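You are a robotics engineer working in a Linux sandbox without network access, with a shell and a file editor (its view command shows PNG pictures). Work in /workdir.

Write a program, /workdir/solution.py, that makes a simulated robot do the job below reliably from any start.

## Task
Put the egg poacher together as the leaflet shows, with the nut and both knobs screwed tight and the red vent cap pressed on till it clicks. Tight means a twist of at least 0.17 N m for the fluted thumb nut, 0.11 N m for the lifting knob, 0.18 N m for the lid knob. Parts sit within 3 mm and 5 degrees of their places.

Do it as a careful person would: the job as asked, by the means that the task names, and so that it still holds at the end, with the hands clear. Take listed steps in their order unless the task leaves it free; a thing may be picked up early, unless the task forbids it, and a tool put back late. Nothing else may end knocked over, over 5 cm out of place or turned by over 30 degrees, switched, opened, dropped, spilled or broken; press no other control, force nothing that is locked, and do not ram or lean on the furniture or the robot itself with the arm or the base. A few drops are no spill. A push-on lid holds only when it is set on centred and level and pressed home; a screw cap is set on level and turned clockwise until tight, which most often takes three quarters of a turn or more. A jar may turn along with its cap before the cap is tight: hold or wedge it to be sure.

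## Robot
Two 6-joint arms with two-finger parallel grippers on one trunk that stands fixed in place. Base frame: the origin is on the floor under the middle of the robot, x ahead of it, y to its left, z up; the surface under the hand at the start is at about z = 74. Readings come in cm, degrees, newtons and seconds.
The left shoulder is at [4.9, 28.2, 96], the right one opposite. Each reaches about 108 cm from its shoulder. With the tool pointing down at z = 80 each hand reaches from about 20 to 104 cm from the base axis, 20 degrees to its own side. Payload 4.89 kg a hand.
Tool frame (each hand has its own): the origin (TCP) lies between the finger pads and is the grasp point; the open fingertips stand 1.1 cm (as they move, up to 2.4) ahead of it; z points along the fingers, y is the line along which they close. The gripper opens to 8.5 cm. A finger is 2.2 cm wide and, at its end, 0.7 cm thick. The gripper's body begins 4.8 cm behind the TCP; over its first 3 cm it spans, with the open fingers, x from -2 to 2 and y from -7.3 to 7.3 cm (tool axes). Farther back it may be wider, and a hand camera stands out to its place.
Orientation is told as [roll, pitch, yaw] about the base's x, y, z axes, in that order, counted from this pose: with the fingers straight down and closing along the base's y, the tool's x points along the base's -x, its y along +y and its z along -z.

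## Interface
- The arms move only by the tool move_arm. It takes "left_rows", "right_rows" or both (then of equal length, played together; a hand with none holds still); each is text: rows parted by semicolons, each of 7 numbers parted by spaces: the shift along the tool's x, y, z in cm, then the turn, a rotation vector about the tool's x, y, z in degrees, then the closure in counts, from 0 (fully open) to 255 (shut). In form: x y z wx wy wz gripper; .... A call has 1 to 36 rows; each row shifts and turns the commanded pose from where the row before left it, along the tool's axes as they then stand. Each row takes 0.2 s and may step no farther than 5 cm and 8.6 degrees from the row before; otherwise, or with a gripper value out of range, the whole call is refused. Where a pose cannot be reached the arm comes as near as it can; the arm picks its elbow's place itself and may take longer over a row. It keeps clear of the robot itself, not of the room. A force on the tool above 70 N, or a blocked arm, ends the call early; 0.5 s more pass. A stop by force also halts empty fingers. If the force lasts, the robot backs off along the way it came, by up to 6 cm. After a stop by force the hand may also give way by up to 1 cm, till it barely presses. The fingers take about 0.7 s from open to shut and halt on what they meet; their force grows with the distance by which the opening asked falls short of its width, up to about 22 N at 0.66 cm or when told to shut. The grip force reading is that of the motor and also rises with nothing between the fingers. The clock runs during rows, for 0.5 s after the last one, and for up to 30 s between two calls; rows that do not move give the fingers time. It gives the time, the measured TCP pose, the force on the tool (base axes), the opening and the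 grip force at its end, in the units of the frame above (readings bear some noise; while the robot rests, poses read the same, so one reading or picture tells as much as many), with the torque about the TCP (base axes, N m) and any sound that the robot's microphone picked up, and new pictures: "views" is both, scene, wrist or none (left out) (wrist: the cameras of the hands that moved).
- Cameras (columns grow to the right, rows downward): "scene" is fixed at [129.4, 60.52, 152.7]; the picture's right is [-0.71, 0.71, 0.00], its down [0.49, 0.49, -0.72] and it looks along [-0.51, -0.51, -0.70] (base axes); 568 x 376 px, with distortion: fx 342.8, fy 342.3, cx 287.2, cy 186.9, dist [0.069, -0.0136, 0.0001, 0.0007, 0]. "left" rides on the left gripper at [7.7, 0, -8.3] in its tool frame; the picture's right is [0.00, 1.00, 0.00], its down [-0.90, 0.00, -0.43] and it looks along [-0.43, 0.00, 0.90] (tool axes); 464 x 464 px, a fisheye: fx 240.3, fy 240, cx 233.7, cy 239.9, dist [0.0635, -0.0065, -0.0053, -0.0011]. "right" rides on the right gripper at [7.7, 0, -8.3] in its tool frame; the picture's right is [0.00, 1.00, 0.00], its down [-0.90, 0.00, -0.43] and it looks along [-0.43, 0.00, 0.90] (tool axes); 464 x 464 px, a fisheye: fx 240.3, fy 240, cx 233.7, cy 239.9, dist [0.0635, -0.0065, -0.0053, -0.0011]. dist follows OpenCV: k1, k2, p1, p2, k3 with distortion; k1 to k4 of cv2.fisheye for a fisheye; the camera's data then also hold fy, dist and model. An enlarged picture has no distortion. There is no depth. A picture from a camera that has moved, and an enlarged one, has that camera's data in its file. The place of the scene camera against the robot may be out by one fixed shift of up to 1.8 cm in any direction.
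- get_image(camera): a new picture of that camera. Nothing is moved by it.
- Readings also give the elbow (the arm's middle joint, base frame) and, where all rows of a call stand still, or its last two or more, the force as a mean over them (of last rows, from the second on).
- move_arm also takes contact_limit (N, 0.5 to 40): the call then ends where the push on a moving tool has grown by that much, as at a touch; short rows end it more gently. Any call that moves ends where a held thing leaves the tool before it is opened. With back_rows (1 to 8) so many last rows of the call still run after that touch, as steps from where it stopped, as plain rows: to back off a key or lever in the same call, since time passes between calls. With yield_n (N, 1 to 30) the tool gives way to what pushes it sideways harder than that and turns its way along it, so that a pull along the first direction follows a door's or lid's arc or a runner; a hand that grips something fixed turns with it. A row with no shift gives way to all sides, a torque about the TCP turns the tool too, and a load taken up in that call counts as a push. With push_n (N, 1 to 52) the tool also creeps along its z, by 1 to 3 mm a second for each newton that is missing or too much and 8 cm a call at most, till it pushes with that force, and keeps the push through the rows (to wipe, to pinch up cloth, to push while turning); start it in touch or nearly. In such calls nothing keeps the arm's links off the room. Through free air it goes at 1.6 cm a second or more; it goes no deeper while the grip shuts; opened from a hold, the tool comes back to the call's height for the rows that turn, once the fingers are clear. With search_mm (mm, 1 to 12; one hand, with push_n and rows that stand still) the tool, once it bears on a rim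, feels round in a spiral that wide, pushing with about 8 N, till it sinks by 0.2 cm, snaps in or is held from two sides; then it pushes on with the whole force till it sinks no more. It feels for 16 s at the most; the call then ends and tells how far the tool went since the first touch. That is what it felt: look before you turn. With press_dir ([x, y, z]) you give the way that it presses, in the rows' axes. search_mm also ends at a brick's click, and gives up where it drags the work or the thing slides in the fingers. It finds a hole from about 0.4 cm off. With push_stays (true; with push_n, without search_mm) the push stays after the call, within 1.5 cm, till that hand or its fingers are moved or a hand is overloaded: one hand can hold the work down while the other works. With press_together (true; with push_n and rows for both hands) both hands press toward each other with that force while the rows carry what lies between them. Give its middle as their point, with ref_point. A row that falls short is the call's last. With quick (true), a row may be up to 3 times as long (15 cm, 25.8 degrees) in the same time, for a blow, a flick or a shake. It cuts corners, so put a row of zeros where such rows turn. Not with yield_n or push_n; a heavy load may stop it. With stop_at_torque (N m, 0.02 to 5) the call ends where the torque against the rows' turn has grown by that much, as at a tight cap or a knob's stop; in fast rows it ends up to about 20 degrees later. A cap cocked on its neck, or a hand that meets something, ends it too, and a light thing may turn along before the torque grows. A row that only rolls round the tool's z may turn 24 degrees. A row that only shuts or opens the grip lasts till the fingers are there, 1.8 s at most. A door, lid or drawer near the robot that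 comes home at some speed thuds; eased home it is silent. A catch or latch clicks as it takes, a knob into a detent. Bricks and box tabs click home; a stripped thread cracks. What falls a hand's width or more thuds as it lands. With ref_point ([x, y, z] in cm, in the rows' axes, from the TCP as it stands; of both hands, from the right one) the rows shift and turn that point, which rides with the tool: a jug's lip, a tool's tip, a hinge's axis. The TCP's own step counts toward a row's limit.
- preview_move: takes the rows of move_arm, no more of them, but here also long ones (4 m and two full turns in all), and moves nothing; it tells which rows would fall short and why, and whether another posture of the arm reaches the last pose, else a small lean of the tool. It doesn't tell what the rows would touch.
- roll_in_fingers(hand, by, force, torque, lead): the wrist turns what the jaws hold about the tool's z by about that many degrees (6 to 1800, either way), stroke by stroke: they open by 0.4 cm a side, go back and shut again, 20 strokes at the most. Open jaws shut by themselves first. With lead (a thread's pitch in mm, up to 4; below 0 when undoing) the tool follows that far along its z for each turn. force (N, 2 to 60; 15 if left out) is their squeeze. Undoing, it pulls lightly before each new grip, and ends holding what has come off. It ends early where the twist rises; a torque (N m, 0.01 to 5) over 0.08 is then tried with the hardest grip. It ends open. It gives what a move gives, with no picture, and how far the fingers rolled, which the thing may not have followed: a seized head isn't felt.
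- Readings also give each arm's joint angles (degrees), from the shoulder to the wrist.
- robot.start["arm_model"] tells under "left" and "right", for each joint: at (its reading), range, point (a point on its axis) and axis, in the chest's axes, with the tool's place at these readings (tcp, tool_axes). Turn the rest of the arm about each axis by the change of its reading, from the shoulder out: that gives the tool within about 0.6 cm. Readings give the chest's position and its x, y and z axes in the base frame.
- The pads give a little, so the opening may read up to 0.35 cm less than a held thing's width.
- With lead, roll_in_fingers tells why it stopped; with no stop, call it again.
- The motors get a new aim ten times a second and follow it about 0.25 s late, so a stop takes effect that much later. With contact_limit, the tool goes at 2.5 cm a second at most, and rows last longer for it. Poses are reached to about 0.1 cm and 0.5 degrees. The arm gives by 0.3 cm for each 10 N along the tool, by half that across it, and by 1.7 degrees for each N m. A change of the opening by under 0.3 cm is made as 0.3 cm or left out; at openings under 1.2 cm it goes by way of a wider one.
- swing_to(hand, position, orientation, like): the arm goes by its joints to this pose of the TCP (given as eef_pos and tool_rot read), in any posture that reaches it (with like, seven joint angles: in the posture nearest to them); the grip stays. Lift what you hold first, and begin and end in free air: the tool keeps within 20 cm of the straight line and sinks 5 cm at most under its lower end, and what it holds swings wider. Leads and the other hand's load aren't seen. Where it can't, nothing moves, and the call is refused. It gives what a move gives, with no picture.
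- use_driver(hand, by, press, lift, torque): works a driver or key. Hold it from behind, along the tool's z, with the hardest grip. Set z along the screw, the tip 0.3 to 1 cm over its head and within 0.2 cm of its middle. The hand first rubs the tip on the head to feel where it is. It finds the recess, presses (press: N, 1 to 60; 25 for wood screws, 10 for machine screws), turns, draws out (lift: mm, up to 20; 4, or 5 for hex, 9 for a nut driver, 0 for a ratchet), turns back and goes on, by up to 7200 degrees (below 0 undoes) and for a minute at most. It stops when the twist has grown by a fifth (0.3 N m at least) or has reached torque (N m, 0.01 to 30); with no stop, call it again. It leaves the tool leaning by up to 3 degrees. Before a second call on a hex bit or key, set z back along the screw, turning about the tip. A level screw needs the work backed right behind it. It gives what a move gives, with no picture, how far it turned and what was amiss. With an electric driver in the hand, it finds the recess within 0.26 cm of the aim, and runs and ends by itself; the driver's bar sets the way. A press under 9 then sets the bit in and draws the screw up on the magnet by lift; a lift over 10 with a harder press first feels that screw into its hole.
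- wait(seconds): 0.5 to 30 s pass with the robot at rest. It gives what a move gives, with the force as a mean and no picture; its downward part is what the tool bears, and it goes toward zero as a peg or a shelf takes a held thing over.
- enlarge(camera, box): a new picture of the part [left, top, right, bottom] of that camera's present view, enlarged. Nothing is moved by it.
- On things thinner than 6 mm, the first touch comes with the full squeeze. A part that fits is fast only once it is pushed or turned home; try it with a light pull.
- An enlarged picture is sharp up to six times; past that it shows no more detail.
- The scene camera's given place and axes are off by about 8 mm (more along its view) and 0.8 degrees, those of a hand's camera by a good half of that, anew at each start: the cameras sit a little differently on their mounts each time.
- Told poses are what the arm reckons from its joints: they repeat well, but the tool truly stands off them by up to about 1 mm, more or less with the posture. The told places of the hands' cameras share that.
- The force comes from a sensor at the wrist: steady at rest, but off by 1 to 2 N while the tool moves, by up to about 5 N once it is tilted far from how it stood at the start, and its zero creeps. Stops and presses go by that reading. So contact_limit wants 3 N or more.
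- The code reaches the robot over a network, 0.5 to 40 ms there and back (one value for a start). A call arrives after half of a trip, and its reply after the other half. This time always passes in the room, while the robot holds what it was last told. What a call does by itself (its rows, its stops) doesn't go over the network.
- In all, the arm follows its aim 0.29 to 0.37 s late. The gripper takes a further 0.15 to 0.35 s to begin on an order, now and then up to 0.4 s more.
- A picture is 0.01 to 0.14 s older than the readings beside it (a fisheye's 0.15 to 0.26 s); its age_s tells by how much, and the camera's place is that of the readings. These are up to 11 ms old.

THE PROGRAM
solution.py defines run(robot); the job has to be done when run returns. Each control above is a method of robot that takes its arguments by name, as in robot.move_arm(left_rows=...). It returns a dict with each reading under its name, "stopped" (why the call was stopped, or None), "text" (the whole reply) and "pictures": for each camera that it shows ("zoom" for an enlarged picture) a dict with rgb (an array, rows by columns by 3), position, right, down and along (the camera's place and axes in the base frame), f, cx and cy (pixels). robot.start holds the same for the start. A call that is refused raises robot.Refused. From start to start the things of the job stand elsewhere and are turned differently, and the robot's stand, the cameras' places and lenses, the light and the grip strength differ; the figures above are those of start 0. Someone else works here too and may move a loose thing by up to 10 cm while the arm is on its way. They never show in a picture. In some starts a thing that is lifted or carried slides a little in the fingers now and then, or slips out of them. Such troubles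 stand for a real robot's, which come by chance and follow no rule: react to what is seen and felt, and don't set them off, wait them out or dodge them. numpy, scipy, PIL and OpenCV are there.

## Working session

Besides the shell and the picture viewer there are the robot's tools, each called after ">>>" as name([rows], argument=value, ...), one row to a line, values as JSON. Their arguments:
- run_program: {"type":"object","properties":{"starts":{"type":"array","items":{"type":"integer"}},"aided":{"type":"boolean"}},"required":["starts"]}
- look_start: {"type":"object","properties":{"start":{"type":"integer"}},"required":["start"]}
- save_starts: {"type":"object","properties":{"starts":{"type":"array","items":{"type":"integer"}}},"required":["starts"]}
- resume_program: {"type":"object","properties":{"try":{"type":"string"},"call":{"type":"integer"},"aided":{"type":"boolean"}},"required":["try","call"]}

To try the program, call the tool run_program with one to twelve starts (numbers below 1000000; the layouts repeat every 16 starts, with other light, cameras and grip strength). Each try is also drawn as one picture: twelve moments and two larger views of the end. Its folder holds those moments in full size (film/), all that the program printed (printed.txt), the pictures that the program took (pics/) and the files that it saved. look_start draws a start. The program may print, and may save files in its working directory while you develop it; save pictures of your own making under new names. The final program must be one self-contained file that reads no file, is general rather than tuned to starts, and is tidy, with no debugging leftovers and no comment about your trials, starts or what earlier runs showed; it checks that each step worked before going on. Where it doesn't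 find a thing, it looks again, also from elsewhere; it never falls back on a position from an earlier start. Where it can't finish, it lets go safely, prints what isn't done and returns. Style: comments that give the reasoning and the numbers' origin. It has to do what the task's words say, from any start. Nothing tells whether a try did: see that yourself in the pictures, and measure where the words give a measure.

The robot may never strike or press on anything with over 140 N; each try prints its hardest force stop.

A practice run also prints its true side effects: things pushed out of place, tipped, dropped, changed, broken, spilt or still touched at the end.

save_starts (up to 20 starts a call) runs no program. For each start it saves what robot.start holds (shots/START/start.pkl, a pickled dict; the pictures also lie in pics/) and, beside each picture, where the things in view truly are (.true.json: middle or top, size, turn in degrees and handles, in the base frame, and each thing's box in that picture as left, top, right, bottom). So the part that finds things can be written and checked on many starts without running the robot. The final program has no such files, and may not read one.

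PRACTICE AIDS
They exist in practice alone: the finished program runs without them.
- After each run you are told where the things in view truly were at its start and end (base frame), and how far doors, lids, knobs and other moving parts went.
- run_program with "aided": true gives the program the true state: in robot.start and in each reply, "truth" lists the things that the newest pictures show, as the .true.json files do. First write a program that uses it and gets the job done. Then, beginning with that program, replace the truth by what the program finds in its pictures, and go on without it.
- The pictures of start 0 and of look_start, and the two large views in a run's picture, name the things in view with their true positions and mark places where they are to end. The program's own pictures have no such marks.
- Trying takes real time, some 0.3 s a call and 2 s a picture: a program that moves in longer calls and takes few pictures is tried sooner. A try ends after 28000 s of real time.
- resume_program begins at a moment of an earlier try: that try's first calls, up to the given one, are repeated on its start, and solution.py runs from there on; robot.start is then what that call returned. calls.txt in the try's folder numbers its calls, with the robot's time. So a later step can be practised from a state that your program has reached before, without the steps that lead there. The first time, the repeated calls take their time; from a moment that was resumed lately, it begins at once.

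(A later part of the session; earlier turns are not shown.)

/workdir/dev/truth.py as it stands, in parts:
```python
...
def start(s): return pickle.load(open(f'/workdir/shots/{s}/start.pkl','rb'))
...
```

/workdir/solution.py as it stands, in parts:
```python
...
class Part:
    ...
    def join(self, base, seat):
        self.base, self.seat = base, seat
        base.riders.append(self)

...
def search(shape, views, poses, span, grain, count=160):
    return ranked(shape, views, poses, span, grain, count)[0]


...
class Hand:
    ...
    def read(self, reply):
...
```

```bash
cd /workdir; grep -l UNSCREW runs/*/log.txt; for f in runs/0{27,28,38,43,44,47}_start*/log.txt; do python3 - $f <<'E'
import sys,re
L=open(sys.argv[1]).read().split('\n')
s=[l for l in L if l.startswith('SURVEY')]
if not s: sys.exit()
t=float(s[0].split()[2]);res=[]
for kind,home in (('nut',6.2+.8),('lifting knob',5.5+.8),('lid knob',12.32+1.0)):
    import math
    w={'nut':2.45,'lifting knob':2.5,'lid knob':4}[kind];home+=t+math.sqrt(5.75**2-(w/2-.56)**2)-3.3
    a=[i for i,l in enumerate(L) if l.startswith('LOWERED '+kind)]
    if not a: continue
    turn=0;prev=None;n=0
    for l in L[a[-1]-1:]:
        m=re.search(r'move_arm(\d+).* p\[\S+ \S+ (\S+)\] r\[\S+ \S+ (\S+)\]',l)
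        if m and 'stop_at_torque' in l:
            h=float(m[2]);n+=1
            r=re.search(r'stopped in row (\d+)',l)
            turn+=(8 if n==1 else 20)*((int(r[1]) if r else int(m[1]))-(1 if n==1 else 2))
        if l.startswith('TIGHT True'): res.append(f'{kind[:4]} {h-home:5.2f} n{n} turns {turn/360:.1f}');break
print(sys.argv[1][5:17],t,' | '.join(res))
E
done; cat > /tmp/rd.py <<'E'
def run(robot):
    print({k:v for k,v in robot.start.items() if 'eef' in k or 'force' in k or 'torque' in k or 'opening' in k or k=='t'})
E
cp /tmp/rd.py solution.py
```

```text
027_start37/ 74.0 nut  0.11 n8 turns 6.2 | lift  0.01 n8 turns 5.9 | lid   0.15 n5 turns 4.2
027_start50/ 73.93 nut  0.02 n8 turns 6.2 | lift  0.04 n8 turns 5.9 | lid   0.07 n5 turns 4.2
027_start51/ 74.0 nut  0.03 n8 turns 6.0 | lift  0.28 n8 turns 6.0 | lid   0.06 n5 turns 4.2
027_start52/ 73.99 nut -0.04 n8 turns 6.2 | lift  0.07 n8 turns 5.8 | lid   0.15 n6 turns 4.3
027_start53/ 73.94 nut  0.07 n9 turns 6.3 | lift  0.01 n8 turns 6.0 | lid   0.01 n5 turns 4.2
027_start55/ 73.94 nut -0.06 n8 turns 6.0 | lift  0.07 n8 turns 6.0 | lid   0.16 n5 turns 4.2
027_start56/ 74.01 nut  0.04 n13 turns 6.6 | lift  0.05 n8 turns 6.0 | lid   0.08 n5 turns 4.2
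027_start57/ 73.98 nut -0.01 n8 turns 6.1 | lift -0.06 n8 turns 5.9 | lid   0.18 n5 turns 4.2
028_start58/ 73.92 nut  0.12 n8 turns 6.2 | lift  0.15 n8 turns 6.0 | lid   0.11 n5 turns 4.2
028_start60/ 73.98 nut  0.04 n8 turns 6.1 | lift  0.02 n8 turns 5.8 | lid   0.11 n5 turns 4.2
028_start61/ 73.91 nut  0.01 n47 turns 10.5 | lift -0.02 n8 turns 5.8 | lid   0.06 n5 turns 4.2
028_start62/ 73.93 nut  0.04 n8 turns 6.1 | lift -0.04 n8 turns 5.9 | lid   0.12 n5 turns 4.2
028_start63/ 73.92 nut  0.15 n8 turns 6.2 | lift  0.04 n8 turns 5.9 | lid   0.15 n5 turns 4.2
028_start64/ 73.97 nut -0.01 n8 turns 6.0 | lift -0.04 n8 turns 5.8 | lid   0.21 n5 turns 4.2
028_start65/ 73.96 nut -0.09 n8 turns 6.1 | lift -0.03 n8 turns 5.8 | lid   0.14 n5 turns 4.2
028_start66/ 73.93 
028_start67/ 73.97 nut  0.02 n8 turns 6.1 | lift  0.23 n8 turns 6.0
028_start68/ 74.02 nut -0.03 n22 turns 7.6 | lift -0.02 n8 turns 5.7 | lid   0.19 n5 turns 4.2
028_start69/ 74.01 nut -0.02 n34 turns 9.0 | lift -0.01 n8 turns 5.7 | lid   0.12 n5 turns 4.2
028_start70/ 74.01 nut  0.10 n8 turns 6.2 | lift  0.08 n8 turns 6.0 | lid   0.20 n5 turns 4.2
038_start71/ 73.92 nut  0.04 n8 turns 6.1 | lift  0.27 n8 turns 5.9 | lid   0.13 n5 turns 4.2
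038_start72/ 73.92 nut  0.02 n8 turns 6.0 | lift  0.08 n8 turns 6.0 | lid   0.24 n5 turns 4.2
038_start73/ 73.99 
038_start74/ 73.96 nut  0.14 n8 turns 6.2 | lift -0.04 n8 turns 5.8
038_start75/ 73.99 nut  0.15 n8 turns 6.2 | lift -0.06 n8 turns 5.9 | lid   0.33 n5 turns 4.2
038_start76/ 74.0 nut -0.13 n7 turns 6.0 | lift  0.05 n8 turns 6.0 | lid   0.08 n5 turns 4.2
038_start77/ 73.89 nut  0.09 n8 turns 6.2 | lift  0.28 n8 turns 6.0 | lid   0.08 n5 turns 4.2
038_start78/ 73.97 nut -0.00 n8 turns 6.1 | lift  0.02 n8 turns 6.3 | lid   0.21 n6 turns 4.3
038_start79/ 73.98 nut  0.01 n8 turns 6.0 | lift  0.06 n8 turns 5.8 | lid   0.19 n5 turns 4.2
038_start80/ 73.97 nut  0.12 n8 turns 6.2 | lift  0.03 n9 turns 6.1 | lid   0.22 n5 turns 4.2
038_start81/ 73.98 nut -0.09 n7 turns 5.8 | lift -0.07 n8 turns 5.9 | lid   0.13 n5 turns 4.2
038_start82/ 73.95 nut -0.01 n8 turns 6.1 | lift  0.03 n8 turns 6.0 | lid   0.14 n5 turns 4.2
043_start83/ 73.95 nut  0.09 n8 turns 6.1 | lift  0.04 n8 turns 5.8 | lid   0.04 n5 turns 4.2
043_start84/ 73.97 nut  0.10 n8 turns 6.2 | lift -0.07 n8 turns 5.9 | lid   0.05 n5 turns 4.2
043_start85/ 73.92 nut  0.03 n8 turns 6.1 | lift -0.05 n8 turns 5.7 | lid   0.13 n5 turns 4.2
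043_start86/ 74.02 nut -0.06 n8 turns 6.1 | lift  0.12 n8 turns 5.9 | lid   0.06 n5 turns 4.2
043_start87/ 73.94 nut -0.02 n8 turns 6.1 | lift -0.03 n8 turns 5.8 | lid   0.07 n5 turns 4.2
043_start88/ 73.94 nut -0.01 n8 turns 6.0 | lift -0.05 n8 turns 6.0 | lid   0.19 n5 turns 4.2
043_start89/ 73.94 
043_start90/ 73.94 nut -0.10 n8 turns 6.1 | lift  0.06 n8 turns 6.0 | lid   0.24 n5 turns 4.2
043_start92/ 73.94 nut  0.09 n8 turns 6.2 | lift -0.02 n8 turns 6.0 | lid   0.23 n5 turns 4.2
043_start93/ 73.92 nut  0.08 n8 turns 6.2 | lift  0.01 n8 turns 5.9 | lid   0.34 n5 turns 4.2
043_start94/ 74.0 nut -0.10 n8 turns 6.1 | lift -0.01 n8 turns 5.8 | lid  -0.08 n5 turns 4.1
044_start100 73.99 nut -0.16 n7 turns 5.8 | lift  0.13 n8 turns 6.0 | lid   0.30 n5 turns 4.2
044_start101 73.95 nut -0.01 n8 turns 6.0 | lift -0.02 n8 turns 5.9 | lid   0.13 n5 turns 4.2
044_start102 74.0 nut  0.11 n8 turns 6.1 | lift -0.02 n8 turns 5.9 | lid   0.31 n5 turns 4.2
044_start103 74.04 nut -0.00 n8 turns 6.0 | lift  0.00 n8 turns 5.9 | lid   0.23 n5 turns 4.2
044_start86/ 73.96 nut  0.16 n8 turns 6.1 | lift  0.04 n8 turns 5.9 | lid   0.22 n5 turns 4.2
044_start89/ 73.91 nut  0.07 n8 turns 6.2 | lift -0.11 n8 turns 6.3 | lid   0.19 n5 turns 4.2
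044_start91/ 73.97 nut  0.01 n8 turns 6.2 | lift  0.03 n8 turns 6.0 | lid   0.29 n5 turns 4.2
044_start95/ 73.92 nut  0.08 n8 turns 6.1 | lift -0.05 n8 turns 5.9 | lid   0.18 n5 turns 4.2
044_start96/ 73.96 nut  0.04 n8 turns 6.2 | lift -0.04 n8 turns 5.9 | lid   0.04 n5 turns 4.2
044_start97/ 73.96 nut -0.03 n8 turns 6.2 | lift  0.00 n8 turns 6.0 | lid   0.25 n5 turns 4.2
044_start98/ 73.93 nut -0.08 n8 turns 6.1 | lift -0.01 n8 turns 6.0 | lid   0.19 n5 turns 4.2
044_start99/ 73.92 nut  0.18 n8 turns 6.1 | lift  0.23 n8 turns 6.1 | lid   0.10 n5 turns 4.2
047_start107 73.96 nut  0.11 n8 turns 6.1 | lift  0.02 n8 turns 5.7 | lid   0.26 n5 turns 4.2
047_start113 73.98 nut  0.05 n8 turns 6.1 | lift  0.16 n8 turns 6.0 | lid   0.18 n5 turns 4.2
```

>>> resume_program(try="046_start107", call=655)

```text
start 107: the program ran to its end; ended at 1298 s after 0 calls; force stops 0; side effects: po knob is still touched; picture: runs/048_start107/film.png
truly, at the start (base frame, cm): poacher pan middle [78.6, -6.8, 77.5], turned -5.0 degrees; pan handle middle [79.4, 20.8, 74.8], turned 9.0 degrees; three-armed trivet middle [47.8, 28.3, 76.9], turned 89.0 degrees; cup plate middle [47.7, -39.6, 74.9], turned -14.0 degrees; poaching cup middle [58.1, 2.0, 76.4], turned 171.0 degrees; poaching cup middle [60.1, 13.3, 76.4], turned -179.0 degrees; poaching cup middle [87.1, 12.4, 76.4], turned 173.0 degrees; poaching cup middle [62.3, 41.9, 76.4], turned -96.0 degrees; poacher lid middle [79.5, -34.4, 77.4], turned -18.0 degrees; finger guard middle [60.7, -23.3, 74.6], turned 72.0 degrees; fluted thumb nut middle [71.5, 8.4, 75.2], turned -37.0 degrees; lifting knob middle [66.3, 32.6, 75.2], turned -143.0 degrees; lid knob middle [73.6, -52.8, 75.5], turned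 -146.0 degrees; vent cap middle [60.1, -15.4, 74.8], turned -73.0 degrees; leaflet middle [40.6, -5.3, 87.3], turned 91.0 degrees
truly, at the end (base frame, cm): poacher pan middle [78.7, -6.8, 77.5], turned -4.0 degrees; pan handle middle [94.7, -8.0, 79.4], turned -5.0 degrees; three-armed trivet middle [74.1, -7.4, 77.4], turned 116.0 degrees; cup plate middle [75.9, -6.6, 78.6], turned -4.0 degrees; poaching cup middle [79.3, -10.4, 77.8], turned -49.0 degrees; poaching cup middle [72.0, -10.0, 77.8], turned -139.0 degrees; poaching cup middle [72.5, -2.6, 77.8], turned 132.0 degrees; poaching cup middle [79.9, -3.2, 77.8], turned 41.0 degrees; poacher lid middle [76.1, -6.6, 83.7], turned -4.0 degrees; finger guard middle [76.1, -6.6, 85.8], turned 96.0 degrees; fluted thumb nut middle [89.5, -7.5, 81.4], turned -103.0 degrees; lifting knob middle [75.8, -6.5, 80.8], turned -117.0 degrees; lid knob middle [76.1, -6.6, 87.9], turned 80.0 degrees; vent cap middle [60.1, -15.4, 74.8], turned -73.0 degrees; leaflet middle [40.6, -5.3, 87.3], turned 91.0 degrees; churn paddle middle [55.0, 79.0, 75.5], turned 115.0 degrees
{'t': 1297.8, 'left_eef_pos': [47.98, 58.02, 111.99], 'left_contact_force': [0.0, -0.2, -0.6], 'left_mean force': [0.04, -0.11, -0.49], 'left_wrist_torque': [0.02, -0.01, 0.01], 'left_opening': 8.53, 'left_grip_force': 0.0, 'right_eef_pos': [76.14, -6.56, 90.01], 'right_contact_force': [0.3, 1.9, 20.3], 'right_mean force': [-0.45, 1.39, 20.54], 'right_wrist_torque': [0.06, 0.1, 0.35], 'right_opening': 3.97, 'right_grip_force': 35.1}
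```

```bash
cd /workdir; cp final_046.py solution.py
sed -n 150,330p runs/046_start113/calls.txt | awk '{printf "%s %s %s; ", $1,$2,substr($4,1,4)}' | fold -w 200
```

```text
150 249.6 enla; 151 249.7 enla; 152 249.7 enla; 153 252.0 move; 154 253.5 move; 155 254.7 move; 156 261.4 move; 157 263.5 move; 158 265.9 move; 159 270.8 move; 160 270.8 enla; 161 270.9 enla; 162 271.
1 enla; 163 274.8 move; 164 274.9 enla; 165 276.3 move; 166 278.8 move; 167 281.2 move; 168 281.2 enla; 169 283.4 move; 170 286.7 move; 171 286.7 enla; 172 286.8 enla; 173 286.8 enla; 174 287.0 enla; 
175 288.8 move; 176 289.9 move; 177 292.3 move; 178 297.4 move; 179 298.3 move; 180 300.4 move; 181 304.6 move; 182 306.1 move; 183 308.4 move; 184 314.8 move; 185 314.8 get_; 186 314.9 enla; 187 315.
3 enla; 188 315.8 enla; 189 316.3 enla; 190 316.8 enla; 191 317.3 enla; 192 320.1 enla; 193 321.3 enla; 194 324.6 move; 195 324.6 enla; 196 329.1 move; 197 329.1 enla; 198 336.1 move; 199 336.1 enla; 
200 345.6 move; 201 345.6 enla; 202 348.5 move; 203 348.6 enla; 204 353.1 move; 205 353.1 enla; 206 361.0 move; 207 361.0 enla; 208 364.8 move; 209 364.8 enla; 210 370.0 move; 211 370.0 enla; 212 381.
0 move; 213 381.0 get_; 214 381.1 enla; 215 381.7 enla; 216 382.3 enla; 217 382.9 enla; 218 383.4 enla; 219 386.9 enla; 220 390.1 enla; 221 396.7 move; 222 396.8 enla; 223 402.8 move; 224 402.8 enla; 
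225 405.5 move; 226 405.6 enla; 227 415.1 move; 228 415.1 enla; 229 418.6 move; 230 418.7 enla; 231 425.7 move; 232 425.7 enla; 233 434.4 move; 234 434.5 get_; 235 434.6 enla; 236 435.0 enla; 237 439.
0 move; 238 439.1 enla; 239 442.8 move; 240 442.8 enla; 241 444.2 move; 242 444.2 enla; 243 456.1 move; 244 456.2 enla; 245 464.2 move; 246 465.5 move; 247 465.5 enla; 248 470.1 move; 249 470.1 enla; 
250 479.7 move; 251 479.7 get_; 252 479.8 enla; 253 480.3 enla; 254 480.8 enla; 255 484.8 move; 256 484.9 enla; 257 487.8 move; 258 487.8 enla; 259 493.8 move; 260 493.8 enla; 261 504.9 move; 262 504.
9 enla; 263 508.5 move; 264 508.5 enla; 265 516.3 move; 266 516.3 enla; 267 527.1 move; 268 527.1 enla; 269 530.9 move; 270 530.9 enla; 271 538.7 move; 272 538.7 enla; 273 549.1 move; 274 549.2 get_; 
275 549.2 enla; 276 553.5 move; 277 553.5 get_; 278 553.6 enla; 279 554.1 enla; 280 554.7 enla; 281 555.1 enla; 282 560.8 move; 283 560.8 enla; 284 566.8 move; 285 566.8 enla; 286 569.6 move; 287 569.
6 enla; 288 579.3 move; 289 579.4 enla; 290 583.1 move; 291 583.1 enla; 292 590.1 move; 293 590.1 enla; 294 600.1 move; 295 600.1 get_; 296 600.2 enla; 297 604.5 move; 298 604.5 enla; 299 609.9 move; 
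300 609.9 enla; 301 616.7 move; 302 616.7 enla; 303 627.2 move; 304 627.2 get_; 305 627.3 enla; 306 627.8 enla; 307 633.6 move; 308 633.6 enla; 309 640.8 move; 310 640.9 enla; 311 643.8 move; 312 643.
8 enla; 313 657.6 move; 314 657.6 enla; 315 661.4 move; 316 661.4 enla; 317 669.4 move; 318 669.4 enla; 319 681.6 move; 320 681.6 get_; 321 681.7 enla; 322 682.2 enla; 323 687.3 move; 324 687.3 enla; 
325 695.3 move; 326 696.6 move; 327 696.6 enla; 328 701.2 move; 329 701.2 enla; 330 715.1 move; 
```

View /workdir/runs/046_start113/film.png

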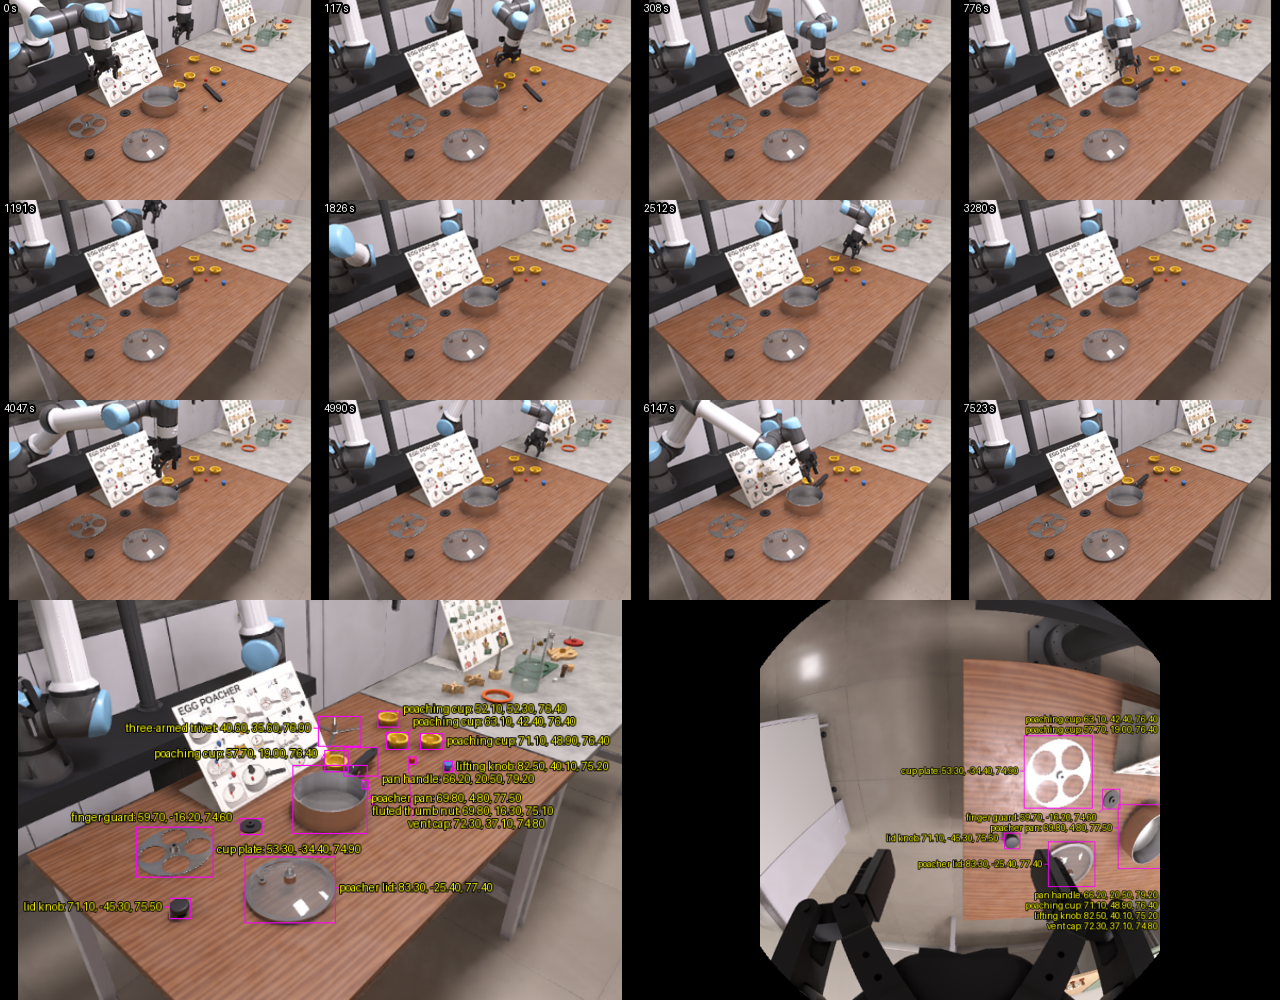

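```bash
cd /workdir; ls; wc -l src/*; cat build.py; cat /tmp/rd.py
```

```text
build.py
dev
final_046.py
pics
runs
shots
solution.py
src
src_bak_ctx10
src_bak_ctx11
src_bak_ctx12
src_bak_ctx13
src_bak_ctx14
src_bak_ctx7
src_bak_ctx9
start0
    21 src/00_head.py
    79 src/10_geom.py
   153 src/20_shape.py
   282 src/25_parts.py
   255 src/30_view.py
   192 src/35_find.py
   110 src/40_arm.py
   163 src/45_hand.py
   394 src/50_plan.py
   375 src/60_work.py
   169 src/70_fit.py
   474 src/80_job.py
  2667 total
import sys,glob
s=''.join(open(f).read() for f in sorted(glob.glob('/workdir/src/[0-9]*.py'))).rstrip()+'\n'
for f in sys.argv[1:]: s+=open('/workdir/dev/'+f+'.py').read()
open('/workdir/solution.py','w').write(s)
compile(s,'solution.py','exec')
def run(robot):
    print({k:v for k,v in robot.start.items() if 'eef' in k or 'force' in k or 'torque' in k or 'opening' in k or k=='t'})
```

```bash
cd /workdir; cat src/70_fit*
```

```text
# ----------------------------------------------------------------------------
# Handling: taking a part, seeing how it lies in the fingers, setting it down
# ----------------------------------------------------------------------------

BEYOND = 0.6             # cm past its goal that a part is lowered if it meets nothing: twice the error of its hold


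def in_fingers(hold):
    """How a held part can stray: it slides along the pads and swings about the
    line through them; across them it can only seem to move."""
    x, y, z = hold[:3, :3].T
    swing = np.r_[np.cross(apply(hold, (0, 0, 1)), y) * math.radians(1), y]
    return np.array([np.r_[0.15 * x, 0, 0, 0], np.r_[0.15 * z, 0, 0, 0], 1.5 * swing,
                     np.r_[0.03 * y, 0, 0, 0], np.r_[0, 0, 0, 0.5 * z]]).T


class Handler(Surveyor):
    def seize(self, part, hand, grip):
        """Grips a part and sees how it lies in the fingers."""
        kind, planned = part.kind, part.pose
        back = planned @ grip.hold @ shift(z=-BACK_OFF)
        sweep = 180 if kind in (CUP, LID, NUT, LIFTING_KNOB) else 10
        part.misses.append((hand, planned @ grip.hold))      # unless all goes well
        if self.screens(part, (back @ hand.camera)[:3, 3])[1] > 0.6 or not part.loose:
            self.travel(hand, back, grip.opening)
            self.measure(hand, part, sweep=sweep)
        else:                # from there it is hidden, so it is measured first from another side
            self.measure(self.go_to_see(part.middle, 18 + kind.shape.radius, part=part), part, sweep=sweep)
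            self.travel(hand, back, grip.opening)
        far, angle = gap(planned, part.pose)
        if angle > 35 or (far > 0.5 or angle > 4) and self.table_costs(hand, part, part.pose, [grip])[0] == np.inf:
            raise Trouble(f"the {kind.name} needs another grip")
        self.grasp(hand, part, grip, part.pose @ grip.hold)
        part.misses = []
        # The fingers have centred the part, and turned it if it has flats.
        views = self.views_of(hand, part, 0.7)
        pose, share = locate(kind, views, part.pose, 0.5, 25 * (kind is PLATE), on_the_level(part.pose))
        if share > LEAST_SHARE:
            part.pose = pose
        hand.part, hand.grip, hand.hold = part, grip, inv(part.pose) @ hand.pose
        pose, share = fit(kind.shape, views, part.pose, in_fingers(hand.hold))
        hand.taken = hand.hold, inv(part.pose) @ pose, share

    def take(self, part, move):
        hand = move.hand
        self.seize(part, hand, move.grip)
        if move.draw is not None:
            hand.line(move.draw @ raised(hand.aim, 0.2), 0.4, contact_limit=2 * TOUCH)
        hand.line(hand.aim @ shift(z=-BACK_OFF), 0.8)
        self.check_hold(hand)

    def grasp(self, hand, part, grip, tool):
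        """Comes in along the fingers and shuts them; backs out if they meet anything or nothing."""
        hand.settle(tool @ shift(z=1 - BACK_OFF))
        if not hand.line(tool, 0.5, contact_limit=TOUCH + 2)["stopped"] and gap(hand.pose, tool)[0] < 0.5:
            if gap(hand.pose, tool)[0] > 0.15:
                hand.settle(tool)
            hand.move_fingers(0)
            # The pads give by up to 0.35 cm, and a cup gripped across its rim gives too.
            # Rolled fingers meet a part's sides at heights up to 1.5 cm apart, and stay wider.
            if 0.92 * grip.width - 0.35 < hand.opening < grip.width + 0.35 + 1.5 * abs(tool[2, 1]):
                return
            hand.move_fingers(grip.opening)
        hand.line(tool @ shift(z=-BACK_OFF), 0.8)
        part.lost = part.loose
        if part.loose:
            self.look_around(tool[:3, 3])
        raise Trouble(f"the {part.kind.name} was not gripped")

    def see_hold(self, hand):
        """Sees how the held part lies now; gives by how much it has slid since it was taken (cm).
        The same fit was made then, so the fit's own error cancels."""
        self.check_hold(hand)
        shape, (hold, bias, first_share) = hand.part.kind.shape, hand.taken
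        expected, views = hand.pose @ inv(hold), self.views_of(hand, hand.part, 1.0)
        pose, share = fit(shape, views, expected, in_fingers(hold))
        if share < 0.85 * first_share:
            grain = max(0.1, shape.radius / 45)
            steps = math.degrees(1.3 * grain / shape.radius) * np.arange(-9, 10)
            turned = [hand.pose @ turn(y=swing, z=spin) @ inv(hold)
                      for swing in steps[abs(steps) < 15] for spin in steps[abs(steps) < 5]]
            found = ranked(shape, views, turned, 1.0, grain, 80, hand.pose[:3, [0, 2]].T)[0]
            searched = fit(shape, views, found, in_fingers(hold))
            pose, share = searched if searched[1] > share + 0.05 else (pose, share)
        if share < 0.55 * first_share:
            return np.inf
        hand.hold = bias @ inv(pose) @ hand.pose
        return np.linalg.norm(apply(hand.held_pose, shape.corners) - apply(expected, shape.corners), axis=1).max()

    def lower(self, hand, goal, height):
        """Lowers the held part from height above goal till it touches; gives the height that is left."""
        above, hand.tare = raised(goal @ hand.hold, height), None
        if not hand.line(above, 0.5, contact_limit=TOUCH + 2)["stopped"]:
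            hand.settle(above)
            self.check_hold(hand)
            hand.tare = hand.force
            depth = height + BEYOND
            hand.line(raised(hand.aim, -depth), max(0.1, depth / (ROWS_A_CALL - 1)), contact_limit=TOUCH)
        self.check_hold(hand)
        return hand.held_pose[2, 3] - goal[2, 3]

    def let_go(self, hand, back):
        """Opens without pressing, and draws the hand away to the pose back."""
        hand.part.pose = hand.held_pose
        if hand.push > 3:
            hand.line(raised(hand.aim, -GIVE[2] * (1 - hand.push)))
        hand.move_fingers(hand.grip.opening)
        hand.part = hand.tare = None
        hand.line(back, 0.8, still=1)

    def touch_down(self, hand, pose):
        """Brings the held part down on the table at pose, by touch. Gives whether it lies as planned."""
        kind, back = hand.part.kind, pose @ hand.hold @ shift(z=-BACK_OFF)
        self.travel(hand, back)
        seen = self.see_hold(hand) < np.inf
        left = self.lower(hand, pose, 1.5)
        # If its hold is not known, an early touch may also be its own hanging edge.
        if left > (1.0 if seen else 1.0 + 0.25 * kind.shape.radius):
            self.blocked.append(apply(pose, kind.shape.corners))
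            hand.line(back, 0.5)
            raise Trouble("something lies on the spot")
        return seen and abs(left) < 0.4

    def put_down(self, hand, pose, doubted=False):
        """Sets the held part on the table; a doubted or tilted one is then looked at from all sides."""
        part = hand.part
        part.lost = not self.touch_down(hand, pose) or doubted or tilt_of(pose) > 1
        self.let_go(hand, hand.pose @ shift(z=-BACK_OFF))
        part.pose, part.fallen = level(*part.pose[:2, 3], self.table, yaw_of(part.pose)), False
        if not part.lost and self.screens(part, (hand.pose @ hand.camera)[:3, 3])[1] > 0.6:
            self.measure(hand, part, sweep=10)

    def park(self, hand, doubted=True):
        """Sets what the hand holds on a free spot near by."""
        hand.part.pose = hand.held_pose
        move = self.stand(hand.part, [Move(0, hand, hand.grip._replace(hold=hand.hold), None)])
        self.put_down(hand, move.goal, doubted)

    def stand_up(self, part):
        part.lost = True         # if no grip is found, it is looked at anew
        move = self.stand(part, self.takes(part))
        part.lost = False
        self.take(part, move)
        self.put_down(move.hand, move.goal, True)

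    def empty(self, hand):
        self.check_hold(hand)
        if hand.part and hand.part.base:      # it may be on its thread
            self.let_go(hand, raised(hand.pose, BACK_OFF))
        elif hand.part:
            self.park(hand)

    def put_right(self):
        """Empties the hands, looks for what was missed, and stands up what has fallen."""
        for hand in self.hands:
            self.empty(hand)
        if any(part.lost and not part.loose for part in self.parts):
            self.find_pan()
        for _ in range(6):
            for part in self.parts:
                if part.lost:
                    self.find_again(part)
            fallen = [part for part in self.parts if part.fallen]
            if not fallen:
                return
            self.stand_up(fallen[0])
        raise Trouble(f"the {fallen[0].kind.name} can't be stood up")
```

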